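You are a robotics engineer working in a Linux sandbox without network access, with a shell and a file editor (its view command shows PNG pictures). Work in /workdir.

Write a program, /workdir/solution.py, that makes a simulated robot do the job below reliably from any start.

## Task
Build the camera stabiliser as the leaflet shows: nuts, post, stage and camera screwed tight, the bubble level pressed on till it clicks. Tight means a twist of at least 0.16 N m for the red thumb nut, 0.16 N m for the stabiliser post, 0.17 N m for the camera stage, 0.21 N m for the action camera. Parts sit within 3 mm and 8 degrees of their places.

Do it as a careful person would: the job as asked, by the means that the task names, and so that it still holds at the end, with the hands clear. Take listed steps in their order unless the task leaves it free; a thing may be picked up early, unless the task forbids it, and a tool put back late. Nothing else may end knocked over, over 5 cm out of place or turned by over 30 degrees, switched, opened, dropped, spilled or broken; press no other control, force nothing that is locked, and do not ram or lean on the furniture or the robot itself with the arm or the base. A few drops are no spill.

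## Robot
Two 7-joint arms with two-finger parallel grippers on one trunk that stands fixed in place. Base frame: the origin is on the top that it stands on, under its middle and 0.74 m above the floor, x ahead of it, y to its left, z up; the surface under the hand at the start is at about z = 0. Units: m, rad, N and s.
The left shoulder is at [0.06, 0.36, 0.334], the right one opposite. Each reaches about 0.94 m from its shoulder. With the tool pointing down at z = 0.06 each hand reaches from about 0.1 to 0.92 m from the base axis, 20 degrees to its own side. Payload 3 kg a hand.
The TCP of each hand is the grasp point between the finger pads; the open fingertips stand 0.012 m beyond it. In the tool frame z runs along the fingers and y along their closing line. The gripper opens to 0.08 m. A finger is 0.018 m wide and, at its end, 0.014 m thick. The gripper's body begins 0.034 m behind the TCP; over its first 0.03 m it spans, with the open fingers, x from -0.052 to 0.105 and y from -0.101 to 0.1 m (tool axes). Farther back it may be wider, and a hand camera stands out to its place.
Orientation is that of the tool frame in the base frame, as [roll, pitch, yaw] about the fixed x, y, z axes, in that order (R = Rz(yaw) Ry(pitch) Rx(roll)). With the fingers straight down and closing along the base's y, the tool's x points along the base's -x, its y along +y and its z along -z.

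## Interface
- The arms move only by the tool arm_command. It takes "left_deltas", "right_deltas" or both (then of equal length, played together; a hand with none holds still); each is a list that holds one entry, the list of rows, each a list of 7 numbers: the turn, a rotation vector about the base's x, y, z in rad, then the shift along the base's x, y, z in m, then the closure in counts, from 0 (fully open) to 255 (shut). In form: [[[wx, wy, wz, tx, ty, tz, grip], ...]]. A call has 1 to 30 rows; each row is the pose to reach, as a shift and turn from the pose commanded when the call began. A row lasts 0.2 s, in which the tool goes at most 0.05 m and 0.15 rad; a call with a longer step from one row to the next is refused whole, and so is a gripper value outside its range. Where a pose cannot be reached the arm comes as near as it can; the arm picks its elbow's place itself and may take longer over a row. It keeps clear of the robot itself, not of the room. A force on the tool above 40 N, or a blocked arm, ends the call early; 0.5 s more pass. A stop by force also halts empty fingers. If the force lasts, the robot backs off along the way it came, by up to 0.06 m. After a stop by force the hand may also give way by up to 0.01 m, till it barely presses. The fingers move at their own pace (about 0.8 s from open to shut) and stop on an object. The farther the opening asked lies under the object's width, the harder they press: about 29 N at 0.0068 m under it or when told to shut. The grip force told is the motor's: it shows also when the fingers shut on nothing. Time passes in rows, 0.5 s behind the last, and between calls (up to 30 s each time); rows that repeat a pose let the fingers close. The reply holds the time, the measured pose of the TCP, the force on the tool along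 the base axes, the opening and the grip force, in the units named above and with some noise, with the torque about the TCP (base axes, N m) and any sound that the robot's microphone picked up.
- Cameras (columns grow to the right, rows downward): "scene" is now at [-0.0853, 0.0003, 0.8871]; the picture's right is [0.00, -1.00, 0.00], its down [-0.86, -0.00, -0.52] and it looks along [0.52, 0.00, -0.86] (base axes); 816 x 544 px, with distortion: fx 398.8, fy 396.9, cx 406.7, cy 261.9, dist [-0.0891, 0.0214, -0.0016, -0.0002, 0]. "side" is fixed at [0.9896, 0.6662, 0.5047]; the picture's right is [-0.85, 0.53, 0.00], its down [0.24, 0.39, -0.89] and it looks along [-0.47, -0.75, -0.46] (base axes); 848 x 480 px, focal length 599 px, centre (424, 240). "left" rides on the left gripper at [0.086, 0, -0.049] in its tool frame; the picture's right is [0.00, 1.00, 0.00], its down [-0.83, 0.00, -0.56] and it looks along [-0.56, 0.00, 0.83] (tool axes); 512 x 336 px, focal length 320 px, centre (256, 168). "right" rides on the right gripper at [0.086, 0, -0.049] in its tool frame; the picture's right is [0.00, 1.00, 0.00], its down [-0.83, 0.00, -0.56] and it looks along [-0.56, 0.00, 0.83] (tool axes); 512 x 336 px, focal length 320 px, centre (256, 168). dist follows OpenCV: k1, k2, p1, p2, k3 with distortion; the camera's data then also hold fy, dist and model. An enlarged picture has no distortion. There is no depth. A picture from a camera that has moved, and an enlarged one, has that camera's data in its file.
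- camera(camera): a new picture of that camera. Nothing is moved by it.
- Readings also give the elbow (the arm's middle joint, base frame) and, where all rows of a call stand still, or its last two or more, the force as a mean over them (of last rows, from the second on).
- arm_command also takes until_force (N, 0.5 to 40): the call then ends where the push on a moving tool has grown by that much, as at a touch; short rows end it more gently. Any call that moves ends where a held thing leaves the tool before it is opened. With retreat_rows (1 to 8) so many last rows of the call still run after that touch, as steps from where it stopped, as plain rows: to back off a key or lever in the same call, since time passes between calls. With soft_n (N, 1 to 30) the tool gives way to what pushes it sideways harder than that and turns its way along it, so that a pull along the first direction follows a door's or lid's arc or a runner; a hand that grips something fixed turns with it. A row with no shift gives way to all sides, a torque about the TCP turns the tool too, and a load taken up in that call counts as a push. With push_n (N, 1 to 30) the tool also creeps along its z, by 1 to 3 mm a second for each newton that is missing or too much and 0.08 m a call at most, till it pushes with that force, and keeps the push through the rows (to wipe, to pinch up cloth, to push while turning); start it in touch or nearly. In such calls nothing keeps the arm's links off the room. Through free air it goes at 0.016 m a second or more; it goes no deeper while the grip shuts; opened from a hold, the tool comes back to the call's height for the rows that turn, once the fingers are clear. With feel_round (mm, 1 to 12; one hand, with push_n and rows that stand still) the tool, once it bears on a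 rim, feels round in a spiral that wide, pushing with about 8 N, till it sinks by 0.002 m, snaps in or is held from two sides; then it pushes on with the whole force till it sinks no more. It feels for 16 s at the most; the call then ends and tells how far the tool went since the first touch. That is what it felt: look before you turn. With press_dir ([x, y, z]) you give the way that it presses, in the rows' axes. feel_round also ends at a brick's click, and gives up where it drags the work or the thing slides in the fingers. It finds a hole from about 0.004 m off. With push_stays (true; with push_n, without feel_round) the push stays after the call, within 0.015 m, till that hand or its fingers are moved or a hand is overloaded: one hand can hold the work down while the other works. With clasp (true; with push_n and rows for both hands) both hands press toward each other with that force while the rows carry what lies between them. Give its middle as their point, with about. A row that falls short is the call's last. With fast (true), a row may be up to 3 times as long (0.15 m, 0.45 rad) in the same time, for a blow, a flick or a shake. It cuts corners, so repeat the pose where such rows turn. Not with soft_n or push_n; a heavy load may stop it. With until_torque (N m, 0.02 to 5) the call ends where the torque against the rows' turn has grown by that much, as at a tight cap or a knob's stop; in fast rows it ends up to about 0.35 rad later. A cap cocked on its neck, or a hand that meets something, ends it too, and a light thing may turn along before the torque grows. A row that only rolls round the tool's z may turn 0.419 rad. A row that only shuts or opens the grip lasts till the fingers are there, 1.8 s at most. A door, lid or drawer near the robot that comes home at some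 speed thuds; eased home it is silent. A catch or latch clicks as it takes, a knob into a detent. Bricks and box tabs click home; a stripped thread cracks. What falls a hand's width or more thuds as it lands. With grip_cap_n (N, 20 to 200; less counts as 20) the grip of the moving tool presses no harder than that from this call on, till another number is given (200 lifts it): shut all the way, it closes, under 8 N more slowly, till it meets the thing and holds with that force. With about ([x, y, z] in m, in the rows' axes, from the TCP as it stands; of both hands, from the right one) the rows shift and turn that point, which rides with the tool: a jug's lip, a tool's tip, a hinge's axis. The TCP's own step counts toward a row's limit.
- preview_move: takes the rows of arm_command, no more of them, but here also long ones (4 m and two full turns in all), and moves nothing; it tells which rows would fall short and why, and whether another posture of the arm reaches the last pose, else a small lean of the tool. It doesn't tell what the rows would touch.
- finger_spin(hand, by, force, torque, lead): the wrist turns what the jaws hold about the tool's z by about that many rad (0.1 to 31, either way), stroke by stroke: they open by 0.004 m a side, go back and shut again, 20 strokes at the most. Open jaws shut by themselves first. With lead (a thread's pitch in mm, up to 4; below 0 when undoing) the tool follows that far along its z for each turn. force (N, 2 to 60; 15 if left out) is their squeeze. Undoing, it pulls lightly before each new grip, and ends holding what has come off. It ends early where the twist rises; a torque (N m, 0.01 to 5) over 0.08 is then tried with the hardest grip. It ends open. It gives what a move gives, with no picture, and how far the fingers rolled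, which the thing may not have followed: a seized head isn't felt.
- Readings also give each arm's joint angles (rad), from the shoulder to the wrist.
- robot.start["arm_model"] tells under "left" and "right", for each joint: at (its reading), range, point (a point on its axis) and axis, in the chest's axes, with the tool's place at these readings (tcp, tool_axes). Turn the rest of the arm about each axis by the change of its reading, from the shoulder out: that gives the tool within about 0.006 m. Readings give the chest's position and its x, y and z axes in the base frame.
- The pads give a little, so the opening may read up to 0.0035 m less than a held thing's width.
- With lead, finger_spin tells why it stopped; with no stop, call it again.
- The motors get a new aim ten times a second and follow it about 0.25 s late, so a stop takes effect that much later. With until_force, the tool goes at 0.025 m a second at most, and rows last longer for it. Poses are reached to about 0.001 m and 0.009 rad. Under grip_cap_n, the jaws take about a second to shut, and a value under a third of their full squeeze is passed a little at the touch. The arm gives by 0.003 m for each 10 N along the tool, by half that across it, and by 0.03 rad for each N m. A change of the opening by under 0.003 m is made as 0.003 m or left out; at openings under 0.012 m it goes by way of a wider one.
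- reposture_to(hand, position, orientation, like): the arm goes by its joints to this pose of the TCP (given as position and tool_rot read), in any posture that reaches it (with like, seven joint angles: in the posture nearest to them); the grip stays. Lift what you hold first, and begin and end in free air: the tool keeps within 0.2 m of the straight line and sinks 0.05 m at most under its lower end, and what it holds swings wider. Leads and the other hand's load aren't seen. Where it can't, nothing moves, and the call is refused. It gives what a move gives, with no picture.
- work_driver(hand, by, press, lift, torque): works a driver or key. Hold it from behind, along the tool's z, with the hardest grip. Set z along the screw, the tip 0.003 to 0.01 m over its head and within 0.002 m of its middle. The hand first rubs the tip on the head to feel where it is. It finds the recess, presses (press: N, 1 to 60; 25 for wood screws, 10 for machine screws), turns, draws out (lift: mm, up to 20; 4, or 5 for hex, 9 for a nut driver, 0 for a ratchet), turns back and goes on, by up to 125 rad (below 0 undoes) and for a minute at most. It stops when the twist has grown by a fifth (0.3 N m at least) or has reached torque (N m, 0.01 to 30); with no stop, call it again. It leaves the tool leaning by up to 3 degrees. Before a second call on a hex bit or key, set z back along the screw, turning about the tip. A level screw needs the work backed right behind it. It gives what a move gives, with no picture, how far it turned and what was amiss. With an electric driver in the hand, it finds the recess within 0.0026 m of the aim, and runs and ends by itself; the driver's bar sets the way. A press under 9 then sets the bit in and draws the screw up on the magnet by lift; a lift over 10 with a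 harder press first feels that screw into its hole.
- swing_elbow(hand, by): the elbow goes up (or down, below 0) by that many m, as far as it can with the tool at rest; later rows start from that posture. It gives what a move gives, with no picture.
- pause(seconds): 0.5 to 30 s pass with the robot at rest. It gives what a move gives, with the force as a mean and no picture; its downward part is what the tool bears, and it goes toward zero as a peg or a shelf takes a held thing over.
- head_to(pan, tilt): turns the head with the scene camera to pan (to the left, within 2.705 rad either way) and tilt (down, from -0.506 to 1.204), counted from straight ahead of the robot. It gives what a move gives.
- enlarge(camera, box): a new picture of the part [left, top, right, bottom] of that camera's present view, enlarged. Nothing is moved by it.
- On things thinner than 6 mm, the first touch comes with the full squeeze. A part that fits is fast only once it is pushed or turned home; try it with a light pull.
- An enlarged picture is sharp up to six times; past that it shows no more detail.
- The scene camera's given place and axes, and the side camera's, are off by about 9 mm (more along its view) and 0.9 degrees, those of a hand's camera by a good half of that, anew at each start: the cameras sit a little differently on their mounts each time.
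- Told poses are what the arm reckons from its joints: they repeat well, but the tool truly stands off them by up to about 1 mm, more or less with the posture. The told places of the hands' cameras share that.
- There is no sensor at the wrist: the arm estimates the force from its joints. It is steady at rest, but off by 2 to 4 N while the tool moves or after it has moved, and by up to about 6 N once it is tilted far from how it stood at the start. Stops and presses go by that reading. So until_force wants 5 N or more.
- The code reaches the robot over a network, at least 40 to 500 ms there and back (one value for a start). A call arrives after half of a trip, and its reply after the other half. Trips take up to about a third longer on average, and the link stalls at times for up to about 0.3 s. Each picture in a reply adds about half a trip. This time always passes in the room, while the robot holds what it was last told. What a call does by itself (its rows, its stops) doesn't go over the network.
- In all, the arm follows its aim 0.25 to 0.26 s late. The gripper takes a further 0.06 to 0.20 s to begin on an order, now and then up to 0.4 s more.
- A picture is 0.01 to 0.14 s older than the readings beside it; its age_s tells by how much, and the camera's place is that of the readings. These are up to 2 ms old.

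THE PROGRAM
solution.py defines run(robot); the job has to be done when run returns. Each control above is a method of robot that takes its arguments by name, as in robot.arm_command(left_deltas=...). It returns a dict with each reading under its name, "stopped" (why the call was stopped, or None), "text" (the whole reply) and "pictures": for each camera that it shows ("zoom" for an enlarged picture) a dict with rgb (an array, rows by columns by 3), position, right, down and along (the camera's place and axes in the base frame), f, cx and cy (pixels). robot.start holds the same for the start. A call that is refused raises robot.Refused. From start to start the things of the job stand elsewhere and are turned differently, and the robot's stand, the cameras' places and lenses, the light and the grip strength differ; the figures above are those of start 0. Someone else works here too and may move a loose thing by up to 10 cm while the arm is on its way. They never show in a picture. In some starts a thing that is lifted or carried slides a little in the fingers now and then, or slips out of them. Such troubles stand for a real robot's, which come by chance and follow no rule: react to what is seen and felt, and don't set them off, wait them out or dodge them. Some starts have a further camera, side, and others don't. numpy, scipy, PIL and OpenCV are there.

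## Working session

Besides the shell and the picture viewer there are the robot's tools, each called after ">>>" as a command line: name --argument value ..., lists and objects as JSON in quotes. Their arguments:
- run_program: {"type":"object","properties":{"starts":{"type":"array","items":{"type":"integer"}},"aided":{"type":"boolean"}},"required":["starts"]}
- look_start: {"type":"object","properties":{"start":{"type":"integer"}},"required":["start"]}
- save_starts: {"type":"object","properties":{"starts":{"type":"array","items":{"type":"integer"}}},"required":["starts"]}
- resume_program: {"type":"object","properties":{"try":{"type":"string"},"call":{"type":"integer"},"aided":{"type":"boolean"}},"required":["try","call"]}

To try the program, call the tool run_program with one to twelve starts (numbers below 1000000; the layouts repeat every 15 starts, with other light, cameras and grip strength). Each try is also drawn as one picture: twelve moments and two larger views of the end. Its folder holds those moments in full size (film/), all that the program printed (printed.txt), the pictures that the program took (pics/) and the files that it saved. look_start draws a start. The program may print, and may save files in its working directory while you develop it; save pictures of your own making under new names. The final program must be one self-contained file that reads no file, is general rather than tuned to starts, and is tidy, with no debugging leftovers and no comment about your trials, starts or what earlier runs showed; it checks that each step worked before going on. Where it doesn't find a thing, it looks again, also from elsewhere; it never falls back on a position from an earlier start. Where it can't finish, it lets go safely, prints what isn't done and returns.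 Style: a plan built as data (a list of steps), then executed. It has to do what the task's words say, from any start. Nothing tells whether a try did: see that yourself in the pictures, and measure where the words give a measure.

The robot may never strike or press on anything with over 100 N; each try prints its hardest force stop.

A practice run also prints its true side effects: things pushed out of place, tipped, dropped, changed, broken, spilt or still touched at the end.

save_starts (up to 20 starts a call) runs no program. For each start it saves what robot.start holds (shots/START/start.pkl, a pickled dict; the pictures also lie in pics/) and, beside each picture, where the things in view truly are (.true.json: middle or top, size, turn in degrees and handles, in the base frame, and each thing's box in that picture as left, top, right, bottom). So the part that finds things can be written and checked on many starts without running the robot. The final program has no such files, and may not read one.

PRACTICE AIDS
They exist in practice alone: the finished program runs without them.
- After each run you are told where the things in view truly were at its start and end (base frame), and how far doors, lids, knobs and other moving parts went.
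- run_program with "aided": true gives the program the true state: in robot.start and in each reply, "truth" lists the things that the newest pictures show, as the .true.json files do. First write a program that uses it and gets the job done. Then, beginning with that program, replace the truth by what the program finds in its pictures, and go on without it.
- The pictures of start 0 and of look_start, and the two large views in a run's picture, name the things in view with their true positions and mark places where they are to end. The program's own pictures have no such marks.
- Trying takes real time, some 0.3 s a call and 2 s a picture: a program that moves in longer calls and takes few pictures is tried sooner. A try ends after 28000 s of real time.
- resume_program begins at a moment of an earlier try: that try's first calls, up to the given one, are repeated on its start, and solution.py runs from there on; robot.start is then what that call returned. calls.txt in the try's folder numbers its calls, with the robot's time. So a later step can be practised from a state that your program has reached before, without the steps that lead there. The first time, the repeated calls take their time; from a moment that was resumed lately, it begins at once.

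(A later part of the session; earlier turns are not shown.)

```bash
cd /workdir; cat src/d_arm.py src/e_grasps.py
```

```text
# ---------------------------------------------------------------------------- the robot

FULL_GAP, FINGERTIP, PALM = 0.08, 0.012, 0.034
DOWN = np.diag([-1.0, 1.0, -1.0])
ROW_SHIFT, ROW_TURN, ROW_ROLL, MOST_ROWS = 0.045, 0.14, 0.41, 30
REST_POSTURE = [-0.35, -0.52, -0.32, 2.48, -0.17, 1.15, 0.03]
SAFE_HEIGHT = 0.38


@lru_cache(maxsize=None)
def hand_spheres(gap_mm):
    """Spheres that fill the hand: rows of x, y, z and radius in the tool's frame."""
    rows = []
    for side, z in product((1, -1), (10, 4, -2, -8, -15, -22, -29)):
        thickness = 14 + 0.28 * (10 - z)
        rows += [(x, side * (gap_mm / 2 + y), z, 2) for x in (-7, 7) for y in (2, thickness - 2)]
        rows += [(0, side * (gap_mm + thickness) / 2, min(z, 5), 7)]
    rows += [(x, y, -47, 13) for x in (-9, 9) for y in np.linspace(-89, 89, 16)]
    rows += [(0, y, z, 30) for z in (-66, -84) for y in np.linspace(-73, 73, 9)]
    rows += [(-38, y, z, 16) for y in (-8, 8) for z in (-63, -74)]
    rows += [(94, 0, -62, 25), (74, 0, -75, 15), (55, 0, -86, 15), (36, 0, -93, 15)]
    rows += [(0, y, -132, 32) for y in (-60, 60)] + [(0, 0, z, 50) for z in range(-130, -290, -30)]
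    return np.array(rows) * MM


def placed(spheres, poses):
    return np.vstack([np.c_[pose(spheres[:, :3]), spheres[:, 3]] for pose in poses])


def hand_at(pose, gap):
    return placed(hand_spheres(round(gap / MM)), [pose])


def lean_and_roll(a, b):
    """The turn from a to b, split into a swing of the z axis and a roll about it."""
    lean = swing(a.axis, b.axis)
    return lean, turn_vector(b.R @ (turn(lean) @ a.R).T) @ b.axis


def line(a, b, shift=ROW_SHIFT, angle=ROW_TURN, winding=0):
    """Evenly spaced poses after a, up to b, with so many more whole rolls on the way."""
    lean, roll = lean_and_roll(a, b)
    roll += winding * 2 * np.pi
    count = int(max(norm(b.p - a.p) / shift, np.hypot(norm(lean), roll) / angle)) + 1
    return [Pose(a.p + (b.p - a.p) * s, turn(lean * s) @ turn(a.axis * roll * s) @ a.R)
            for s in np.arange(1, count + 1) / count]


def raised(pose, height):
    return pose.shifted(Z * max(0.0, height - pose.p[2]))


class Chain:
    """The kinematics of an arm."""

    def __init__(self, model, chest):
        self.zero, self.range = np.array(model["at"]), np.array(model["range"])
        self.points, self.axes = chest(model["point"]), unit(np.array(model["axis"])) @ chest.R.T
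        self.tool = chest @ Pose(model["tcp"], Rotation.from_matrix(np.transpose(model["tool_axes"])).as_matrix())

    def forward(self, q):
        """The tool's pose, and a point on each joint's axis with its direction."""
        link, points, axes = Pose(), [], []
        for point, axis, angle in zip(self.points, self.axes, q - self.zero):
            points.append(link(point))
            axes.append(link.R @ axis)
            R = turn(axis * angle)
            link = link @ Pose(point - R @ point, R)
        return link @ self.tool, np.array(points), np.array(axes)

    def follow(self, q, poses):
        """The last posture and the spheres that the arm sweeps; no posture if out of reach."""
        swept = []
        for pose in poses:
            before = q
            for _ in range(2):
                tool, points, axes = self.forward(q)
                J = np.vstack([np.cross(axes, tool.p - points).T, axes.T])
                miss = np.r_[pose.p - tool.p, cv2.Rodrigues(pose.R @ tool.R.T)[0].ravel()]
                q = q + J.T @ np.linalg.solve(J @ J.T + 1e-6 * np.eye(6), miss)
            at_limit = (q < self.range[:, 0] + 0.08) & (q < before) | (q > self.range[:, 1] - 0.08) & (q > before)
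            if at_limit.any() or q[3] < min(0.7, before[3]) or np.abs(q - before).max() > 0.4:
                return None, None
            forearm = np.linspace(points[3], points[5], 6)
            swept += [np.linspace(points[1], points[3], 5), forearm + 0.04 * axes[5], forearm - 0.04 * axes[5],
                      points[6:]]
        return q, np.insert(np.vstack(swept), 3, 0.06, axis=1)


class Course:
    """A motion that is played through on the models. It is false once it has met an obstacle."""

    def __init__(self, arm, gap=None):
        self.arm, self.pose, self.q, self.load = arm, arm.pose, arm.q, arm.load
        self.gap, self.rows, self.in_reach = gap or arm.gap, [], True

    def __bool__(self):
        return self.q is not None

    def but(self, **changes):
        course = copy(self)
        vars(course).update(changes)
        return course

    def is_clear(self, poses, margin, close_to=()):
        spheres = hand_spheres(round(self.gap / MM))
        if self.load and not close_to:
            hull = self.load.hull[::len(self.load.kind.hull) // 80 + 1]
            spheres = np.vstack([spheres, np.insert(hull, 3, MM, axis=1)])
        return self.arm.bench.is_clear(placed(spheres, poses), margin, close_to)

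    def straight(self, goal, margin=CLOSE, close_to=(), winding=0):
        if not (self and self.is_clear([goal], margin, close_to)
                and self.is_clear(line(self.pose, goal, 0.01, 0.08, winding), margin, close_to)):
            return self.but(q=None)
        rows = line(self.pose, goal, winding=winding)
        q, links = self.arm.chain.follow(self.q, rows)
        if q is None or not self.arm.bench.is_clear(links, margin):
            return self.but(q=None, in_reach=q is not None)
        return self.but(pose=goal, q=q, rows=[*self.rows, *rows, goal])

    def travel(self, goal, margin=WIDE):
        """Up, across and down, as low as the things on the way allow."""
        if not self or not self.is_clear([goal], CLOSE):
            return self.but(q=None)
        for winding in (0, -np.sign(lean_and_roll(self.pose, goal)[1])):
            lowest = min(self.pose.p[2], goal.p[2])
            for height in np.arange(lowest, max(lowest, SAFE_HEIGHT) + 0.05, 0.04):
                up, over = raised(self.pose, height), raised(goal, height)
                course = self.straight(up, HAIR) if height > self.pose.p[2] else self
                course = course.straight(over, margin, winding=winding)
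                course = course.straight(goal) if height > goal.p[2] else course
                if course:
                    return course
                if not course.in_reach:
                    break
        return self.but(q=None)

    def roll_room(self, sense):
        """How far the wrist can still roll, anticlockwise (1) or clockwise (-1) seen from above."""
        rising = int(sense * self.arm.chain.forward(self.q)[2][6, 2] > 0)
        return max(0.0, abs(self.arm.chain.range[6, rising] - self.q[6]) - 0.15)


class Camera:
    def __init__(self, robot, name, bench):
        self.robot, self.name, self.bench = robot, name, bench
        picture = robot.start["pictures"][name]
        self.f, self.size = picture["f"], np.array(picture["rgb"].shape[1::-1])
        self.centre = np.array([picture["cx"], picture["cy"]])
        self.mount, self.mat_colour = Pose(), MAT_COLOUR * 255

    def snap(self, told, points):
        """An enlarged view of some points, from the camera's told pose."""
        local = (told @ self.mount).local(points)
        pixels = np.clip(self.centre + self.f * local[:, :2] / np.maximum(local[:, 2:], 0.01), 0, self.size)
        half = self.size / 2 * np.clip((np.ptp(pixels, axis=0) / self.size).max(), 1 / 6, 1)
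        middle = np.clip((pixels.min(0) + pixels.max(0)) / 2, half, self.size - half)
        box = np.r_[middle - half, middle + half].round().astype(int).tolist()
        return View(self.robot.enlarge(camera=self.name, box=box)["pictures"]["zoom"], self.mount, self.mat_colour)

    def balance(self, view):
        """Takes the mat's colour from a view that shows enough of it."""
        pixels = np.array(list(product(np.linspace(0.05, 0.95, 16), repeat=2))) * view.size
        points = view.on_plane(pixels, MAT_HEIGHT + MM)
        bare = (self.bench.outside(points) < -0.015) & view.in_sight(points, self.bench.things)
        if bare.mean() > 0.25:
            view.mat_colour = self.mat_colour = view.colour_at(points[bare])
        return view


class Arm:
    def __init__(self, robot, side, bench):
        self.robot, self.side, self.bench, start = robot, side, bench, robot.start
        chest = Pose(start["chest position"], np.transpose(start["chest axes"]))
        self.chain = Chain(start["arm_model"][side], chest)
        self.shoulder = self.chain.points[1]
        self.read(start)
        self.aim, self.closure = self.pose, 0.0  # what was last commanded
        self.load = None                         # the held part, in the tool's frame
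        self.illusion = Pose()                   # how the camera's last small errors displace that part
        self.camera, self.calibrated = Camera(robot, side, bench), False
        self.lens = self.pose.inverse() @ camera_pose(start["pictures"][side])
        outward = np.sign(self.shoulder[1])
        self.berth = Pose(self.shoulder * (1, 1, 0) + (0.3, 0.26 * outward, 0.36), turn(Z * 0.6 * outward) @ DOWN)

    def read(self, reply):
        def own(name):
            return np.array(reply[f"{self.side}_{name}"])

        self.pose = Pose(own("position"), Rotation.from_euler("xyz", own("tool_rot")).as_matrix())
        self.q, self.gap = own("joint angles"), float(own("finger_gap"))
        self.force, self.torque = own("wrist_force"), own("ft_torque")
        self.text = reply["text"]

    def follow(self, poses, **options):
        """Sends poses as rows. Returns why the arm was stopped, if it was."""
        for first in range(0, len(poses), MOST_ROWS):
            chunk = poses[first:first + MOST_ROWS]
            rows = [[*turn_vector(pose.R @ self.aim.R.T).tolist(), *(pose.p - self.aim.p).tolist(), self.closure]
                    for pose in chunk]
            reply = self.robot.arm_command(**{f"{self.side}_deltas": [rows]}, **options)
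            self.read(reply)
            if reply["stopped"] and "until_force" in options and len(poses) > 1:
                way = unit(chunk[-1].p - self.aim.p)
                self.aim = self.aim.shifted(way * (way @ (self.pose.p - self.aim.p)))
            else:
                self.aim = self.pose if reply["stopped"] or "push_n" in options else chunk[-1]
            if self.load and self.gap < 0.004:
                name, self.load = self.load.kind.name, None
                raise Failed(f"the {name} slipped out of the fingers")
            if reply["stopped"]:
                return reply["stopped"]
        return None

    def go(self, goal, shift=ROW_SHIFT, **options):
        return self.follow(line(self.aim, goal, shift), **options)

    def run(self, course):
        if not course:
            raise Failed("found no free way")
        if not self.load:
            self.closure = closure_for(course.gap)
        self.relax()
        if self.follow(course.rows) or norm(self.pose.p - course.pose.p) > 0.006:
            raise Failed("the arm was held up on its way")

    def relax(self):
        """In free air: takes the measured pose for the commanded one if the two have parted."""
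        if norm(self.pose.p - self.aim.p) > 1.3 * MM or norm(turn_vector(self.pose.R @ self.aim.R.T)) > 0.6 * DEG:
            self.aim = self.pose

    def settle(self, goal, tip):
        """Comes down to a pose in free air, and again till a point of the tool is well placed."""
        self.go(goal, 0.01)
        for _ in range(2):
            miss = (self.pose(tip) - goal(tip)) * (1, 1, 0)
            if norm(miss) > 0.5 * MM:
                self.aim = self.aim.shifted(0.7 * miss)
                self.follow([goal.shifted(Z * z * MM) for z in (6, 6, 3, 0)])

    def set_gap(self, gap):
        self.closure = closure_for(gap)
        self.follow([self.aim])

    def roll(self, angle, rate=ROW_ROLL, sink=0.0, about=None, **options):
        """Turns about the upright through a point, or through the tool, and sinks meanwhile."""
        about = self.aim.p if about is None else about
        if norm((about - self.aim.p)[:2]) > 0.1 * MM or angle_between(self.aim.axis, -Z) > DEG:
            rate = min(rate, ROW_TURN)
        count = int(abs(angle) / rate) + 1
        return self.follow([self.aim.turned(Z * angle * s, about).shifted(-Z * sink * s)
                            for s in np.arange(1, count + 1) / count], **options)

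    def snap(self, points):
        view = self.camera.snap(self.pose @ self.lens, points)
        view.tool = view.told @ self.lens.inverse()
        view.in_the_way = [Thing(FINGER, view.tool @ upright(Y * side * self.gap / 2, np.arccos(side)))
                           for side in (1, -1)]
        return self.camera.balance(view)

    def park(self):
        """Takes the hand out of the head camera's view and the other arm's way."""
        if norm(self.pose.p - self.berth.p) > 0.01:
            self.aim = self.pose
            inward = unit((self.shoulder - self.pose.p) * (1, 1, 0))
            beyond_reach = max(0.0, norm((self.shoulder - self.pose.p)[:2]) - 0.65)
            over = raised(self.pose, SAFE_HEIGHT - 0.1)
            self.follow(line(self.pose, over) + line(over, raised(over, SAFE_HEIGHT).shifted(inward * beyond_reach)))
            angles = Rotation.from_matrix(self.berth.R).as_euler("xyz")
            try:
                self.read(self.robot.reposture_to(hand=self.side, position=self.berth.p.tolist(),
                                                  orientation=angles.tolist(), like=REST_POSTURE))
            except self.robot.Refused:
                self.run(Course(self).travel(self.berth))
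            self.aim = self.pose


def closure_for(gap):
    return float(np.clip(255 * (1 - gap / FULL_GAP), 0, 255))

# ---------------------------------------------------------------------------- taking and laying down

BACK_OFF = 0.055


@dataclass
class Grasp:
    pose: Pose
    gap: float
    width: float
    load: Thing               # the part in the tool's frame
    margin: float
    cost: float

    @property
    def before(self):
        return self.pose.shifted(-self.pose.axis * BACK_OFF)


def tool_axes(thing, grip):
    """The orientations in which the fingers can close on a grip."""
    axis = thing.pose.axis
    if grip.axis is None:
        level = unit(swing(Z, axis)) if abs(axis[2]) < 0.999 else thing.pose.R[:, 0]
        closings = [turn(axis * a * DEG) @ level for a in range(0, 360, 15)]
    else:
        closings = [sign * thing.pose.R @ grip.axis for sign in (1, -1)]
    for y in closings:
        if abs(y[2]) < 0.6:
            down = unit(y * y[2] - Z)
            leans = range(-60, 61, 10) if abs(y[2]) < 0.1 or grip.axis is not None else [0]
            for z in [turn(y * a * DEG) @ down for a in leans] + [-axis] * bool(abs(y @ axis) < 0.01 and axis[2] > 0.5):
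                yield np.column_stack([np.cross(y, z), y, z])


def grasps(bench, thing, to_mount):
    """The free ways to take a thing, the best first; `to_mount` keeps those it can be mounted with."""
    found = []
    for grip in thing.kind.grips:
        for R in tool_axes(thing, grip):
            tilt = angle_between(R[:, 2], -thing.pose.axis) / DEG
            camera_above = R[:, 0] @ thing.pose.axis > -0.1
            if to_mount and not (grip.tilt and grip.tilt[0] <= tilt <= grip.tilt[1] and camera_above):
                continue
            for shallow, play in product((0, 3, 5, 7, 8.5, 9.5, 10.5), (14, 8)):
                if tilt < 1 and grip.at[2] + shallow < FINGERTIP / MM + grip.floor:
                    continue
                pose = Pose(thing.pose(np.array(grip.at) * MM) - R[:, 2] * shallow * MM, R)
                gap = min(FULL_GAP, (grip.width + play) * MM)
                if not bench.is_clear(hand_at(pose, gap), CLOSE, [thing]):
                    continue
                swept = np.vstack([hand_at(pose.shifted(-R[:, 2] * d), gap) for d in np.linspace(0, BACK_OFF, 7)])
                margin = next((m for m in (WIDE, 0.01, CLOSE) if bench.is_clear(swept, m, [thing])), None)
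                if margin:
                    cost = (0.5 * angle_between(R[:, 2], -Z) + abs(R[2, 1]) + 0.03 * shallow + 0.03 * (14 - play)
                            + 50 * (WIDE - margin) + 20 * bench.intrusion(swept))
                    load = thing.moved(pose.inverse())
                    found.append(Grasp(pose, gap, grip.width * MM, load, margin, cost))
                    break
    return sorted(found, key=lambda g: g.cost)


def landings(load, R, gap):
    """Ways to lay a held part down over the origin: (cost, tool pose), the best first.

    Rests from which the part can be mounted are cheap. It may be let go a little tilted or high.
    """
    kind, found = load.kind, []
    spins = [turn(Z * a * DEG) for a in range(0, 360, 15 if kind.round else 360)]
    for up in {tuple((spin @ rest).round(6)) for rest in (*kind.ready, *kind.rests) for spin in spins}:
        full = swing(R @ load.pose.R @ up, Z)
        to_go = min(angle_between(np.array(up), ready) for ready in kind.ready)
        for left in np.linspace(0, kind.steady * DEG, 5 if to_go < DEG else 1) if norm(full) < 2 else ():
            tool = Pose(R=turn(full * max(0.0, 1 - left / max(norm(full), 1e-6))) @ R)
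            part, hand = load.moved(tool), hand_at(tool, gap)
            lowest = part.hull[:, 2].min()
            drop = max(0.0, lowest - (hand[:, 2] - hand[:, 3]).min() + 2 * MM)
            if drop < 6 * MM and left <= norm(full):
                cost = 3 * to_go + 2 * left + 250 * drop + 0.1 * norm(full) + 0.5 * angle_between(tool.axis, -Z)
                found.append((cost, tool.shifted(-np.r_[part.centre[:2], lowest - drop])))
    return sorted(found, key=lambda f: f[0])


def free_spots(bench, kind, shoulder):
    """Bare places on the mat, well apart, the roomiest first. An arm should not pass the work to get there."""
    x, y = MAT.solids[1].half[:2] - kind.radius - 0.015
    spots = bench.mat.pose(grid((-x, x, 0.015), (-y, y, 0.015), MAT_HEIGHT))
    room = np.min([t.distance(spots + Z * min(t.top - 0.02, 0.09)) - (0.07 if t.top > 0.08 else 0)
                   for t in bench.apart_from(bench.mat)], axis=0) - kind.radius
    ways, work = (spots - shoulder)[:, :2], (bench.foot.centre - shoulder)[:2]
    passing = norm(work - ways * np.minimum(ways @ work / norm(ways) ** 2, 1)[:, None])
    cost = 0.15 * np.abs(norm(ways) - 0.5) - np.minimum(room, 0.05) - np.minimum(passing, 0.18)
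    chosen = []
    for spot in spots[np.argsort(cost)]:
        if len(chosen) < 12 and all(norm(spot - other) > 0.05 for other in chosen):
            chosen.append(spot)
    return chosen
```

```bash
cd /workdir; sed -n 1,370p src/f_job.py
```

```text
# ---------------------------------------------------------------------------- the job

THREAD_PITCH = 1.25 * MM
HOVER = 0.045
TOUCH, PRESS = 8, 30          # N


def around(point, radius):
    return point + radius * np.vstack([np.eye(3), -np.eye(3)])


class Eyes:
    """Finds things and keeps the model of the bench up to date."""

    def __init__(self, robot, bench, arms):
        self.robot, self.bench, self.arms = robot, bench, arms
        self.head, self.head_pose = Camera(robot, "scene", bench), None
        self.dismissed = []

    def from_head(self, centre, width):
        return self.head.snap(self.head_pose, centre + np.outer((-0.5, 0.5), Y * width))

    def halves(self):
        return [self.from_head(self.bench.mat.pose.p * (0.93, 1, 0) + Y * y, 0.74) for y in (-0.21, 0.21)]

    def first_survey(self):
        """Finds the mat, the foot and the leaflet, and tunes the head camera on the mat's edges."""
        bench = self.bench
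        for arm in self.arms:
            arm.park()
        self.robot.head_to(pan=0, tilt=1.0)
        self.head_pose = camera_pose(self.robot.camera(camera="scene")["pictures"]["scene"])
        wide = self.from_head(X * 0.42, 1.3)
        wide.mat_colour = self.head.mat_colour = wide.colour_at(grid((0.4, 0.6, 0.02), (-0.2, 0.2, 0.02), 0))
        ahead = grid((0.3, 0.7, 0.01), (-0.55, 0.55, 0.01), 0)
        bench.mat = bench.candidates(wide, MAT, wide.middle_of("mat", ahead), [])[0]
        halves = self.halves()
        sheet = Thing(Kind("sheet", MAT.solids[:1]), bench.mat.pose)
        self.head.mount = fit([sheet], [v.only("mat") for v in halves], (40, 25, 15, 8, 4, 3),
                              (30, 30, 0, 0, 0, 5), mount=True)
        bench.mat.pose = sheet.pose
        for view in (wide, *halves):
            view.pose = view.told @ self.head.mount
        between_arms = grid((0.1, 0.3, 0.005), (-0.27, 0.27, 0.005), 0.14)
        bench.fixtures = bench.candidates(wide, LEAFLET, wide.middle_of("paper", between_arms), [])[:1]
        self.find_foot(wide, halves)
        for thing in bench.recognise(halves, {PEG: 1, **{k: k.count for k in PARTS}}, bench.in_area, bench.things):
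            (bench.fixtures if thing.kind is PEG else bench.loose).append(thing)

    def find_foot(self, wide, halves):
        bench = self.bench
        found = bench.recognise([wide], {FOOT: 1}, bench.in_area, [bench.mat, *bench.fixtures])
        if not found:
            raise Failed("the foot is not to be seen")
        fit(found, halves, (3, 2, 2), (10, 10, 0, 0, 0, 2))
        pose = upright(found[0].pose.p, np.pi / 2 + wrapped(found[0].pose.yaw - np.pi / 2, np.pi))
        bench.built = bench.built or [Thing(FOOT, pose)]
        bench.move_work(pose)

    def lacking(self):
        there = [t.kind for t in (*self.bench.built, *self.bench.loose)]
        return {kind: kind.count - there.count(kind) for kind in PARTS if kind.count > there.count(kind)}

    def unsearched(self, points):
        return self.bench.in_area(points) & np.all([norm((points - p)[..., :2]) > 0.015 for p in self.dismissed], 0)

    def forget(self, thing):
        """Strikes a part off the list; if it was doubtful, its place is passed over from now on."""
        self.bench.loose.remove(thing)
        if thing.score < CLEAR:
            self.dismissed.append(thing.centre)

    def survey(self):
        """Looks the whole bench over again with the head camera."""
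        bench = self.bench
        for arm in self.arms:
            arm.park()
        halves = self.halves()
        if self.seek_work(halves, (0,))[0] < CLEAR:
            self.find_foot(self.from_head(bench.mat.pose.p, 1.1), halves)
        bench.loose = [t for t in bench.loose if likeness([t], halves, bench.apart_from(t)) > CLEAR]
        bench.loose += bench.recognise(halves, self.lacking(), self.unsearched, bench.things)

    def search(self, kind):
        """Sweeps the bench with the hand cameras till a part of this kind turns up."""
        bench = self.bench
        for y, x in product(np.linspace(-0.42, 0.42, 7), (-0.13, 0.11)):
            place = bench.mat.pose((y, x, MAT_HEIGHT))
            arm = self.take(self.nearest_arms(place)[0])
            try:
                view = self.look(arm, around(place, 0.16), 0.32)
            except OutOfReach:
                continue
            found = bench.recognise([view], self.lacking(), self.unsearched, bench.things)
            bench.loose += [thing for thing in found if thing.score > (PLAUSIBLE + CLEAR) / 2]
            if any(t.kind is kind for t in bench.loose):
                return

    def nearest_arms(self, point):
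        return sorted(self.arms, key=lambda arm: norm(arm.shoulder - point))

    def take(self, arm):
        """Clears the field for one arm."""
        for other in self.arms:
            if other is not arm:
                other.park()
        return arm

    def look(self, arm, points, distance, thing=None, unlike=None, lean=0, margin=WIDE):
        """Brings the hand camera to where it sees the points, or a thing among them, and takes a view."""
        centre = (points.min(0) + points.max(0)) / 2
        sights = thing.hull[::7] if thing else centre + (points - centre) * 0.1 + Z * 0.02
        others = self.bench.apart_from(thing, self.bench.mat)
        options = []
        for yaw, farther, tip in product(np.arange(0, 360, 30) * DEG, (0, 0.05, 0.11, 0.18), {lean, 20, -15}):
            R = turn(Z * yaw) @ turn(-Y * tip * DEG) @ DOWN
            pose = Pose(centre - R @ arm.lens(Z * (distance + farther)), R)
            if Course(arm).is_clear([pose], margin):
                cost = 6 * farther + 0.02 * abs(tip - lean) + 0.1 * abs(lean_and_roll(arm.pose, pose)[1])
                cost += 0.15 * abs(wrapped(yaw)) + 4 * hidden(sights, pose(arm.lens.p), others).mean()
                if unlike:
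                    cost += 2 * max(0.0, 0.8 - angle_between(unlike.pose.axis, R @ arm.lens.axis))
                options.append((cost, pose))
        for _, pose in sorted(options, key=lambda o: o[0]):
            course = Course(arm, FULL_GAP).travel(pose, margin)
            if course:
                arm.run(course)
                return arm.snap(points)
        raise OutOfReach("found no place to look from")

    def calibrate(self, arm):
        """Finds how a hand camera sits on its mount, from views all round the foot."""
        bench, views = self.bench, []
        first = not any(a.calibrated for a in self.arms)
        seen_from_head, others = bench.foot.pose, bench.apart_from(bench.mat, bench.foot)
        view = self.look(arm, around(bench.foot.centre, 0.16), 0.27, bench.foot, margin=0.035)
        foot = bench.candidates(view, FOOT, view.project(bench.foot.centre), others)[0]
        if foot.score < PLAUSIBLE:
            raise Failed("the foot is not where it was")
        views.append(view)
        outward = np.sign(arm.shoulder[1])
        for yaw, tip, distance, along in ((55, 0, 0.2, 0.06), (30, 25, 0.22, -0.07), (0, 0, 0.14, -0.07),
                                          (-10, -12, 0.15, 0.07), (-50, 20, 0.2, 0.07), (-90, 0, 0.24, 0),
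                                          (-130, 10, 0.18, -0.06), (-175, 0, 0.16, 0.03)):
            for farther in (0, 0.04, 0.08, 0.13):
                R = turn(Z * yaw * DEG * outward) @ turn(-Y * tip * DEG) @ DOWN
                pose = Pose(foot.centre + Y * along - R @ arm.lens(Z * (distance + farther)), R)
                course = Course(arm, FULL_GAP).travel(pose, 0.035)
                if course and course.is_clear([pose], 0.03):
                    arm.run(course)
                    views.append(arm.snap(np.vstack([foot.hull, around(foot.centre, 0.12)])))
                    fit([foot], views[-1:], (12, 8, 4), (10, 10, 0, 0, 0, 3), others)
                    arm.camera.mount = fit([foot], views, (10, 6, 3, 2), (10, 10, 0.3, 0, 0, 2), others, mount=True)
                    break
        arm.camera.mount = fit([foot], views, (2, 1.5, 1, 1), (3, 3, 0.3, 0, 0, 1), others, mount=True)
        if len(views) < 5 or min(likeness([foot], [v], others) for v in views) < PLAUSIBLE:
            arm.camera.mount = Pose()
            raise Failed("the views of the foot do not agree")
        arm.calibrated = True
        yaw = seen_from_head.yaw + wrapped(foot.pose.yaw - seen_from_head.yaw, np.pi)
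        motion = upright(np.r_[foot.pose.p[:2], MAT_HEIGHT], yaw) @ seen_from_head.inverse()
        head_was_off = first and norm(foot.pose.p - seen_from_head.p) < 0.03
        for thing in bench.things if head_was_off else bench.built:
            thing.pose = motion @ thing.pose
        if head_was_off:
            self.head.mount = self.head_pose.inverse() @ motion @ self.head_pose @ self.head.mount

    def examine(self, arm, thing):
        """Measures a loose part from two sides, and brings its neighbours up to date."""
        bench, kind, place = self.bench, thing.kind, thing.centre
        first = self.look(arm, around(place, 0.12), 0.17 + 1.5 * kind.radius, thing)

        def near(points):
            return norm((points - place)[..., :2]) < 0.115

        stale = [t for t in bench.loose if t is thing or norm((t.centre - place)[:2]) < 0.09 and t.kind is not POST
                 and first.in_sight(t.hull[::7], bench.apart_from(t, bench.mat)).mean() > 0.7]
        found = bench.recognise([first], Counter(t.kind for t in stale), near, bench.apart_from(*stale), stale)
        for old, new in sorted(product(stale, found), key=lambda pair: norm(pair[0].centre - pair[1].centre)):
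            if old.kind is new.kind and old in stale and new in found:
                old.pose, old.score = new.pose, new.score
                stale.remove(old)
                found.remove(new)
        if thing in stale:
            self.forget(thing)
            raise Failed(f"the {kind.name} is not where it was seen")
        views = [first, self.look(arm, around(thing.centre, kind.radius + 0.025), 0.13 + 1.5 * kind.radius, thing, first)]
        others = bench.apart_from(thing)
        anchor = thing.pose(kind.solids[0].pose.p)
        guesses = [bench.candidates(view, kind, view.project(anchor), others) for view in views]
        crossing = nearest_to_rays([v.eye for v in views], [g[0].centre for g in guesses])
        guesses = [g.moved(Pose(crossing - g.centre)) for g in (*guesses[0][:3], *guesses[1][:3])] + [copy(thing)]
        for guess in guesses:
            fit([guess], views, (5, 3, 2, 1.5, 1), (4, 4, 4, 8, 8, 8), others)
            guess.score = likeness([guess], views, others)
        best = max(guesses, key=lambda g: g.score)
        if min(likeness([best], [view], others) for view in views) < PLAUSIBLE:
            self.forget(thing)
            raise Failed(f"the two views of the {kind.name} do not agree")
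        if kind.reversible and best.pose.axis[2] < 0:
            best.pose = best.pose.turned(best.pose.R[:, 0] * np.pi, best.centre)
        if best.pose.tilt < 3 * DEG:
            best.pose = best.pose.turned(swing(best.pose.axis, Z), best.centre)
        height = bench.height_over_ground(kind, best.pose)
        thing.pose, thing.score = best.pose.shifted(-Z * height * (abs(height) < 2.5 * MM)), best.score

    def seek_work(self, views, yaws, also_hiding=()):
        """The likeness and the foot's pose of the work's best fit, begun from these turns. The handle swings freely."""
        bench, found = self.bench, []
        rigid = [t for t in bench.built if t.kind is not HANDLE]
        others = [*bench.apart_from(bench.mat, *rigid), *also_hiding]
        for yaw in yaws:
            work = [t.moved(Pose().turned(Z * yaw * DEG, bench.foot.pose.p)) for t in rigid]
            fit(work, views, (8, 5, 3, 2, 1) if found else (4, 3, 2, 1), (4, 4, 0, 0, 0, 2), others)
            found.append((likeness(work, views, others, enough=60) * (0.85 if found else 1), work[0].pose))
            if found[-1][0] > CLEAR:
                break
        return max(found, key=lambda f: f[0])

    def follow_work(self, view, also_hiding=()):
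        """Follows the work, which stands loose on the mat and may be dragged round."""
        score, pose = self.seek_work([view], (0, 0, -4, 4, -8, 8, -14, 14), also_hiding)
        if score < PLAUSIBLE:
            raise Failed("the work is not where it was")
        self.bench.move_work(pose)


def nearest_to_rays(eyes, points):
    across = [np.eye(3) - np.outer(d, d) for d in unit(np.array(points) - eyes)]
    return np.linalg.solve(sum(across) + 1e-3 * np.eye(3), sum(A @ p for A, p in zip(across, points)) + 1e-3 * points[0])


class Job:
    def __init__(self, robot, plan):
        self.robot, self.bench, self.to_do = robot, Bench(), list(plan)
        self.arms = [Arm(robot, side, self.bench) for side in ("right", "left")]
        self.eyes = Eyes(robot, self.bench, self.arms)
        self.pending = None  # the part that is on its pin but not yet known to be home

    # ---- places

    def seat(self, step):
        return self.bench.foot.pose @ Pose(np.array(step.seat) * MM)

    def pin(self, step):
        """The built part that carries a step's pin, and the pin's tip in that part's frame."""
        seat, tips = self.seat(step), []
        for thing in self.bench.built:
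            on_axis = norm(seat.local(thing.hull)[:, :2]) < 2 * MM
            if on_axis.any():
                tips.append((np.r_[seat.p[:2], thing.hull[on_axis, 2].max()], thing))
        tip, thing = max(tips, key=lambda t: t[0][2])
        return thing, thing.pose.local(tip)

    @contextmanager
    def foreseen(self, thing):
        """The bench as it will be when a loose part has its turn."""
        bench = self.bench
        now = bench.built, bench.loose
        earlier = takewhile(lambda step: step.kind is not thing.kind, self.to_do)
        bench.built, bench.loose = [*bench.built, *(Thing(s.kind, self.seat(s)) for s in earlier if s.seat)], [thing]
        try:
            yield
        finally:
            bench.built, bench.loose = now

    # ---- taking and laying down

    def way_to_grasp(self, arm, thing, grasp):
        """The course to just before a grasp, and the one that goes on till the part is lifted."""
        before = Course(arm, grasp.gap).travel(grasp.before)
        lifted = before.straight(grasp.pose, close_to=[thing])
        return before, lifted.straight(grasp.pose.shifted(Z * BACK_OFF), HAIR, [thing]).but(load=grasp.load)

    def grip(self, arm, thing, grasp, course):
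        """Goes to a part, takes a last look at it and closes the fingers on it."""
        arm.run(course)
        others = self.bench.apart_from(thing)
        view, seen = arm.snap(around(thing.centre, thing.kind.radius + 0.012)), copy(thing)
        fit([seen], [view], (3, 2, 1), (1.5, 1.5, 0.2, 0, 0, 0 if thing.kind.round else 2), others)
        if view.in_sight(seen.hull, others).mean() > 0.5 and likeness([seen], [view], others) < PLAUSIBLE:
            raise Failed(f"the {thing.kind.name} has moved")
        goal = seen.pose @ thing.pose.inverse() @ grasp.pose
        arm.go(goal.shifted(-goal.axis * (BACK_OFF - 0.01)))
        if arm.go(goal, 0.01, until_force=TOUCH) and (goal.p - arm.pose.p) @ goal.axis > 2.5 * MM:
            raise Failed(f"the fingers met something on their way to the {thing.kind.name}")
        arm.set_gap(0)
        if abs(arm.gap - grasp.width + 1.5 * MM) > 3.5 * MM:
            raise Failed(f"the fingers did not close well on the {thing.kind.name}")
        arm.load = seen.moved(arm.pose.inverse())
        arm.load.pose = arm.load.pose.shifted(Y * (grasp.load.pose.p - arm.load.pose.p))

    def lift(self, arm, thing):
        """Lifts the gripped part, after a picture of it at its known place for later ones to be compared with."""
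        self.bench.loose.remove(thing)
        known, arm.illusion = arm.load, Pose()
        self.measure_load(arm, arm.snap(known.moved(arm.pose).hull))
        lean, shift = turn_vector(arm.load.pose.R @ known.pose.R.T), arm.load.centre - known.centre
        arm.illusion = Pose().turned(lean * Y, known.centre).shifted(shift * (X + Z))
        arm.load = arm.load.moved(arm.illusion.inverse())
        if thing.kind is POST and thing.pose.tilt < DEG:
            self.bench.fixtures.append(Thing(PIN, thing.pose))
        arm.go(arm.aim.shifted(Z * 0.02), 0.007)
        if arm.go(arm.aim.shifted(Z * (BACK_OFF - 0.02)), 0.02):
            raise Failed(f"the {thing.kind.name} does not come up")

    def measure_load(self, arm, view):
        """Finds how the held part lies in the fingers now, and returns it in the base frame."""
        part = arm.load.moved(view.tool)
        fit([part], [view], (5, 3, 2, 1.5, 1), (2, 2, 2, 4, 4, 0 if part.kind.round and part.pose.tilt < 0.2 else 4))
        if view.in_sight(part.hull, []).mean() > 0.25:
            if likeness([part], [view]) < PLAUSIBLE * 0.6:
                raise Failed(f"the {part.kind.name} does not lie in the fingers as it should")
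            arm.load = part.moved((view.tool @ arm.illusion).inverse())
        return arm.load.moved(view.tool)

    def let_go(self, arm):
        """Opens the fingers and backs off."""
        arm.load = None
        arm.set_gap(min(FULL_GAP, arm.gap + 0.012))
        arm.go(arm.aim.shifted(-arm.aim.axis * BACK_OFF), 0.02)

    def lay_down(self, arm):
        """Puts the held part on a free spot of the mat, as nearly ready for mounting as can be."""
        bench, load, gap = self.bench, arm.load, min(FULL_GAP, arm.gap + 0.012)
        spots = free_spots(bench, load.kind, arm.shoulder)
        for (_, landing), spot in product(landings(load, arm.pose.R, gap)[:10], spots):
            poses = [upright(spot, yaw) @ landing for yaw in np.arange(0, 360, 30) * DEG]
            for pose in sorted(poses, key=lambda p: abs(lean_and_roll(arm.pose, p)[1]) + 2 * p.axis @ unit(arm.shoulder - spot)):
                part, hand = load.moved(pose), Course(arm, gap)
                away = line(pose, pose.shifted(-pose.axis * BACK_OFF), 0.01)
                if not (hand.is_clear([pose, *away], 0.01, [part])
                        and bench.is_clear(np.insert(part.hull + Z * 3 * MM, 3, 0, axis=1), 0.012, [part])):
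                    continue
                course = hand.travel(pose.shifted(Z * 0.035))
                if course.straight(pose, close_to=[part]).straight(away[-1], close_to=[part]):
                    arm.run(course)
                    arm.go(pose, 0.01, until_force=TOUCH)
                    up = max((*load.kind.ready, *load.kind.rests), key=lambda up: part.pose.R[2] @ up)
                    part.pose = part.pose.turned(swing(part.pose.R @ up, Z), part.centre)
                    part.pose = part.pose.shifted(-Z * bench.height_over_ground(part.kind, part.pose))
                    bench.loose.append(part)
                    return self.let_go(arm)
        raise Failed(f"found no place to put the {load.kind.name} down")

    def restage(self, arm, thing):
        """Moves a part to where it is easier to take, and sets it upright. Tells whether it could."""
        ranked = []
        for grasp in grasps(self.bench, thing, False):
            ways = landings(grasp.load, grasp.pose.R, grasp.gap)
            if ways:
                ranked.append((ways[0][0] + 0.3 * grasp.cost + 0.02 * abs(lean_and_roll(arm.pose, grasp.pose)[1]), grasp))
        for _, grasp in sorted(ranked, key=lambda r: r[0])[:30]:
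            course, lifted = self.way_to_grasp(arm, thing, grasp)
            if lifted:
                self.grip(arm, thing, grasp, course)
                self.lift(arm, thing)
                self.measure_load(arm, arm.snap(arm.load.moved(arm.pose).hull))
                self.lay_down(arm)
                return True
        return False

    def choose(self, kind):
        """The loose part of a kind that is surest to be one, searched for if need be."""
        for find in (self.eyes.survey, lambda: self.eyes.search(kind)):
            if not any(t.kind is kind for t in self.bench.loose):
                find()
        things = [t for t in self.bench.loose if t.kind is kind]
        if not things:
            self.eyes.dismissed = []
```

```bash
cd /workdir; sed -n 371,720p src/f_job.py
```

```text
            raise Failed(f"no {kind.name} is to be seen")
        return min(things, key=lambda t: (t.score < CLEAR) + norm(t.centre - self.bench.foot.centre))

    def fetch(self, step):
        """Takes a part so that it can be mounted; it is restaged first where it lies badly."""
        thing = self.choose(step.kind)
        for _ in range(4):
            for arm in self.eyes.nearest_arms(thing.centre + Y * step.side * 0.15):
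                try:
                    self.eyes.examine(self.eyes.take(arm), thing)
                except OutOfReach:
                    continue
                options = grasps(self.bench, thing, True)
                options.sort(key=lambda g: g.cost + 0.08 * abs(lean_and_roll(arm.pose, g.pose)[1]))
                for grasp in options[:16]:
                    course, lifted = self.way_to_grasp(arm, thing, grasp)
                    with self.bench.without(thing):
                        possible = lifted and self.way_to_seat(lifted, step)
                    if possible:
                        self.grip(arm, thing, grasp, course)
                        self.lift(arm, thing)
                        return arm
                if self.restage(arm, thing):
                    thing = self.bench.loose[-1]
                    break
            else:
                break
        self.eyes.forget(thing)
        raise Failed(f"found no way to take the {step.kind.name}")

    # ---- mounting

    def lowest(self, tool, tip):
        """A tool pose, raised so far that the palm stays over a pin's tip."""
        return raised(tool, tip[2] - PALM + 3 * MM) if norm((tool.p - tip)[:2]) < 0.02 else tool

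    def way_to_seat(self, course, step):
        """The course, carried on till its load hangs over its pin."""
        seat, (carrier, tip) = self.seat(step), self.pin(step)
        tip = carrier.pose(tip)
        tools = [seat @ upright((0, 0, 0), yaw * DEG) @ course.load.pose.inverse()
                 for yaw in sorted(range(-180, 180, 15), key=abs)]
        if step.kind.round:
            tools.sort(key=lambda t: abs(lean_and_roll(course.pose, t)[1]) + abs(wrapped(t.yaw - np.pi)))
        elif tools[0].axis[2] > -0.9:
            tools.sort(key=lambda t: -t.axis @ (Y * -np.sign(course.arm.shoulder[1]) + 0.3 * X))
        for tool in tools:
            low = self.lowest(tool.shifted(Z * MM), tip)
            opened = course.but(gap=min(FULL_GAP, course.gap + 0.012 * (course.arm.load is not None)))
            away = line(low, low.shifted(-low.axis * BACK_OFF), 0.01)
            if opened.is_clear([low, *away], CLOSE, self.bench.built):
                over = course.travel(tool.shifted(Z * (tip[2] - seat.p[2] + HOVER)))
                if over.straight(low, close_to=self.bench.built).straight(away[-1], close_to=self.bench.built):
                    return over
        return course.but(q=None)

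    def free_roll(self, arm, sense):
        """How far the hand can roll where it is."""
        course = Course(arm)
        room = course.roll_room(sense)
        for angle in np.arange(0.2, room + 0.2, 0.2):
            if not course.is_clear([arm.pose.turned(Z * sense * angle).shifted(Z * 3 * MM)], CLOSE, self.bench.built):
                return angle - 0.2
        return room

    def line_up(self, arm, step):
        """Brings the held part over its pin by sight. Returns the pin's tip and the tool's pose at home."""
        for _ in range(3):
            carrier, tip = self.pin(step)
            part = arm.load.moved(arm.pose)
            view = arm.snap(np.vstack([part.hull, around(carrier.pose(tip), 0.04)]))
            part = self.measure_load(arm, view)
            self.eyes.follow_work(view, [part])
            others, carrier = [part, *self.bench.apart_from(carrier, self.bench.mat)], copy(carrier)
            lean = 0.3 * (carrier.kind is POST)
            fit([carrier], [view], (2, 1.5, 1, 1), (1.5, 1.5, 0.1, lean, lean, 2), others, about=carrier.pose(tip))
            tip = carrier.pose(tip)
            level = part.pose.turned(swing(part.pose.axis, Z))
            over = Pose(np.r_[tip[:2], tip[2] + HOVER], level.R) @ arm.load.pose.inverse()
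            if norm((part.pose.p - tip)[:2]) < 1.5 * MM and part.pose.tilt < 2 * DEG:
                break
            arm.go(over, 0.02)
        return tip, over.shifted(Z * (self.seat(step).p[2] - tip[2] - HOVER))

    def thread_on(self, arm, step):
        """Lowers the held part onto its pin, as far as it goes without force."""
        for attempt in range(4):
            tip, home = self.line_up(arm, step)
            length = tip[2] - self.seat(step).p[2]
            arm.settle(home.shifted(Z * (length + 3 * MM)), arm.load.pose.p)
            goal = self.lowest(home, tip)

            def is_on():
                return home.p[2] + length - arm.pose.p[2] > step.entry * MM

            if arm.go(goal, 0.005, until_force=TOUCH) and not is_on() and attempt:
                arm.follow([arm.aim] * 3, push_n=TOUCH, feel_round=3 + attempt, press_dir=[0, 0, -1])
                arm.go(Pose(np.r_[arm.aim.p[:2], goal.p[2]], arm.aim.R), 0.005, until_force=TOUCH)
            if is_on():
                return home.shifted((arm.pose.p - home.p) * (1, 1, 0))
            arm.go(raised(arm.aim, home.p[2] + length + HOVER), 0.01)
        raise Failed(f"the {step.kind.name} does not go onto its pin")

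    def sight(self, arm, step, part):
        """Measures a part on its pin. Returns how far it stands above its seat."""
        bench, kind = self.bench, step.kind
        reach = kind.radius if kind.round else 1.5 * kind.radius
        view = self.eyes.look(arm, around(part.pose(Z * kind.height / 2), reach + 0.04), 0.14 + 1.5 * reach, part)
        with bench.without(part):
            self.eyes.follow_work(view, [part])
            seat, (carrier, tip) = self.seat(step), self.pin(step)
            others, guesses = bench.apart_from(bench.mat), []
        hanging = Pose().turned(X * kind.droop * DEG, kind.solids[0].pose.p)
        for height, yaw in product(np.arange(0, carrier.pose(tip)[2] - seat.p[2], 3 * MM),
                                   range(0, 360, 360 if kind.round else 10)):
            pose = seat @ upright(Z * height, yaw * DEG) @ hanging
            guesses.append(Thing(kind, pose))
            slide(view, guesses[-1], others, 1.5 * MM)
            guesses[-1].pose = pose
        guesses = sorted(guesses, key=lambda g: -g.score)[:4]
        for guess in guesses:
            fit([guess], [view], (4, 3, 2, 1.5, 1), (0.2, 0.2, 3, 0, 0, 0 if kind.round else 8), others, about=seat.p)
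            guess.score = likeness([guess], [view], others)
        best = max(guesses, key=lambda g: g.score)
        if best.score < PLAUSIBLE:
            bench.built.remove(part)
            self.pending = None
            raise Failed(f"the {kind.name} is not on its pin")
        part.pose, part.score = best.pose @ hanging.inverse(), best.score
        return part.pose.p[2] - seat.p[2]

    def take_hold(self, arm, part):
        """Grips a part that sits on its pin, from above."""
        options = [grasp for grasp in grasps(self.bench, part, True) if grasp.pose.axis[2] < -0.99]
        for grasp in sorted(options, key=lambda g: g.cost + 0.1 * abs(wrapped(g.pose.yaw - np.pi))):
            course, lifted = self.way_to_grasp(arm, part, grasp)
            if lifted:
                return self.grip(arm, part, grasp, course)
        raise Failed(f"found no way to grip the {part.kind.name} on its pin")

    def drive(self, arm, step, drive_home, home, again):
        """Drives the held part home and lets go of it. Tells whether that felt right."""
        if not self.pending:
            self.pending = arm.load.moved(arm.pose)
            self.bench.built.append(self.pending)
        try:
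            with self.bench.without(self.pending):
                return drive_home(arm, step, home, again)
        finally:
            self.let_go(arm)

    def mount(self, step, drive_home, tolerance):
        if self.pending:
            arm, felt_home = self.eyes.take(self.eyes.nearest_arms(self.pending.centre + Y * step.side)[0]), False
        else:
            arm = self.fetch(step)
            arm.run(self.way_to_seat(Course(arm), step))
            if step.turns and step.kind.round:
                arm.roll(self.free_roll(arm, 1))
            felt_home = self.drive(arm, step, drive_home, self.thread_on(arm, step), False)
        for _ in range(3):
            height = self.sight(arm, step, self.pending)
            if felt_home and height < tolerance:
                self.pending.pose = upright(self.seat(step).p, self.pending.pose.yaw)
                self.pending = None
                return
            self.take_hold(arm, self.pending)
            felt_home = self.drive(arm, step, drive_home, arm.aim.shifted(-Z * height), True)
        raise Failed(f"the {step.kind.name} does not go home")

    def push_down(self, arm, step, home, again):
        if again:
            arm.go(home, 0.003, until_force=2 * TOUCH)
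        return True

    def push_to_click(self, arm, step, home, again):
        arm.go(Pose(np.r_[arm.aim.p[:2], home.p[2] - 0.012], arm.aim.R), 0.001, until_force=PRESS)
        clicked = "click" in arm.text
        arm.go(raised(arm.aim, arm.pose.p[2]))
        return clicked or again

    def turn_tight(self, arm, step, home, again):
        """Screws the held part down in strokes, slowly near the end, till it stops the wrist twice running."""
        width, axis, part = arm.gap, arm.pose(arm.load.pose.p), self.pending
        slow = 0.12 if width < 0.03 else 0.06
        turned, quick_till = 0.0, 0 if again else (step.turns - 1.5) * 2 * np.pi
        if again:
            arm.go(home, 0.003, until_force=TOUCH)
        for _ in range(int(2 * step.turns) + 8):
            stroke, before = self.free_roll(arm, -1), arm.pose
            sink = min(stroke * THREAD_PITCH / (2 * np.pi), max(0.0, arm.aim.p[2] - home.p[2]))
            rate = ROW_ROLL if turned + stroke < quick_till else slow
            stopped = stroke > 0.3 and arm.roll(-stroke, rate, sink, axis, until_torque=step.twist)
            tight = stopped and self.free_roll(arm, -1) > 0.4 and arm.roll(-0.4, slow, until_torque=step.twist)
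            stroke = (0.2 + lean_and_roll(before, arm.pose)[1]) % (2 * np.pi) - 0.2
            part.pose, turned = part.pose.turned(-Z * stroke), turned + stroke
            if tight or turned > (step.turns + 2.5) * 2 * np.pi:
                return bool(tight)
            arm.load = None
            arm.set_gap(width + 0.012 if step.kind.round else FULL_GAP)
            arm.relax()
            arm.go(Pose(np.r_[axis[:2], max(arm.aim.p[2], home.p[2])], turn(swing(arm.aim.axis, -Z)) @ arm.aim.R))
            back = self.free_roll(arm, 1)
            arm.roll(back if step.kind.round else np.pi * (back >= np.pi))
            arm.set_gap(0)
            if abs(arm.gap - width) > 3 * MM:
                raise Failed(f"the {step.kind.name} has come off its thread")
            axis = arm.aim.p
        return False

    # ---- the steps

    def look_round(self, step):
        self.bench.clear()
        self.eyes.first_survey()

    def tune_cameras(self, step):
        for arm in self.arms[::-1]:
            if not arm.calibrated:
                self.eyes.calibrate(self.eyes.take(arm))

    def slide_on(self, step):
        self.mount(step, self.push_down, 2.2 * MM)

    def screw_on(self, step):
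        self.mount(step, self.turn_tight, 1.5 * MM)

    def press_on(self, step):
        self.mount(step, self.push_to_click, 1.2 * MM)

    def stays_in_reach(self, thing):
        with self.foreseen(thing):
            roomy = [grasp for grasp in grasps(self.bench, thing, False) if grasp.margin == WIDE]
            return any(self.way_to_grasp(arm, thing, grasp)[1] for arm in self.arms for grasp in roomy[:12])

    def make_room(self, step):
        """Moves those parts away that no hand could reach beside the growing stabiliser."""
        self.finish(step)
        near = [t for t in self.bench.loose if t.kind is not POST and norm(t.centre - self.bench.foot.centre) < 0.22]
        for thing in [t for t in near if not self.stays_in_reach(t)]:
            arm = self.eyes.take(self.eyes.nearest_arms(thing.centre + Y * 0.15)[0])
            self.eyes.examine(arm, thing)
            self.restage(arm, thing)

    def point_handle(self, step):
        """Swings the handle round on the post till it points as the leaflet shows."""
        bench, seated = self.bench, next(s for s in PLAN if s.kind is HANDLE)
        for _ in range(3):
            handle = next(t for t in bench.built if t.kind is HANDLE)
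            off = wrapped(bench.foot.pose.yaw - handle.pose.yaw)
            if abs(off) < 3 * DEG:
                return
            arm = self.eyes.take(self.eyes.nearest_arms(handle.centre + Y * 0.15)[0])
            self.take_hold(arm, handle)
            with bench.without(handle):
                angle = np.sign(off) * min(abs(off), self.free_roll(arm, np.sign(off)))
            arm.roll(angle, ROW_TURN, until_torque=seated.twist)
            handle.pose = handle.pose.turned(Z * angle)
            self.let_go(arm)
            self.sight(arm, seated, handle)
            handle.pose = upright(self.seat(seated).p, handle.pose.yaw)
        raise Failed("the handle does not stay as it is turned")

    def finish(self, step):
        for arm in self.arms:
            arm.park()

    # ---- carrying out the plan

    def free_hands(self):
        """After a failure: puts down what is held, and backs off."""
        for arm in self.arms:
            arm.aim = arm.pose
            with suppress(Failed, self.robot.Refused):
                if arm.load:
                    arm.go(raised(arm.pose, max(t.top for t in self.bench.built) + arm.load.kind.height + 0.04), 0.01)
                    self.lay_down(arm)
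                    continue
            with suppress(Failed, self.robot.Refused):
                if arm.load:
                    arm.go(Pose(arm.pose.p * (1, 1, 0), arm.pose.R), 0.01, until_force=TOUCH)
            with suppress(self.robot.Refused):
                if norm(arm.pose.p - arm.berth.p) > 0.01:
                    self.let_go(arm)

    def carry_out(self):
        while self.to_do:
            step = self.to_do[0]
            for attempt in range(6):
                try:
                    if attempt and self.bench.built:
                        self.eyes.survey()
                    step.action(self, step)
                    break
                except (Failed, self.robot.Refused) as trouble:
                    print(f"{step.name}: {trouble}")
                    self.free_hands()
            else:
                with suppress(Failed, self.robot.Refused):
                    self.finish(step)
                return
            self.to_do.pop(0)


@dataclass(eq=False)
class Step:
    name: str
    action: object
    kind: Kind = None
    seat: tuple = None        # the part's place in the foot's frame, in mm
    turns: float = 0          # about how long its thread is
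    twist: float = 0.3        # N m at which turning ends
    entry: float = 3.5        # mm that it slips over its pin at the least, if it is in line
    side: int = 1             # the hand that is preferred: 1 is the left one


STUDS = (STUD_SPACING, -STUD_SPACING)
PLAN = [
    Step("look round", Job.look_round),
    Step("tune the hand cameras", Job.tune_cameras),
    *[Step("put on a large counterweight", Job.slide_on, LARGE, (x, 0, z), entry=6, side=-1)
      for z in (12, 22) for x in STUDS],
    *[Step("put on a small counterweight", Job.slide_on, SMALL, (x, 0, 32), entry=6, side=-1) for x in STUDS],
    *[Step("screw on a thumb nut", Job.screw_on, NUT, (x, 0, 41), turns=6, side=-1) for x in STUDS],
    Step("make room round the foot", Job.make_room),
    Step("screw on the post", Job.screw_on, POST, (0, 0, 12), turns=5, twist=0.22),
    Step("put on the bearing ring", Job.slide_on, RING, (0, 0, 128), entry=16),
    Step("put on the handle", Job.slide_on, HANDLE, (0, 0, 136), entry=16),
    Step("point the handle ahead", Job.point_handle),
    Step("put on the collar", Job.slide_on, COLLAR, (0, 0, 156), entry=16),
    Step("screw on the stage", Job.screw_on, STAGE, (0, 0, 167.5), turns=3),
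    Step("screw on the camera", Job.screw_on, CAMERA, (0, 0, 189.5), turns=3.25, entry=1.2),
    Step("press on the bubble level", Job.press_on, LEVEL, (0, 0, 233.5), entry=1.2),
    Step("take the hands away", Job.finish),
]


def run(robot):
    job = Job(robot, PLAN)
    job.carry_out()
    print("Not done: " + ", ".join(step.name for step in job.to_do) if job.to_do else "The stabiliser is built.")
```

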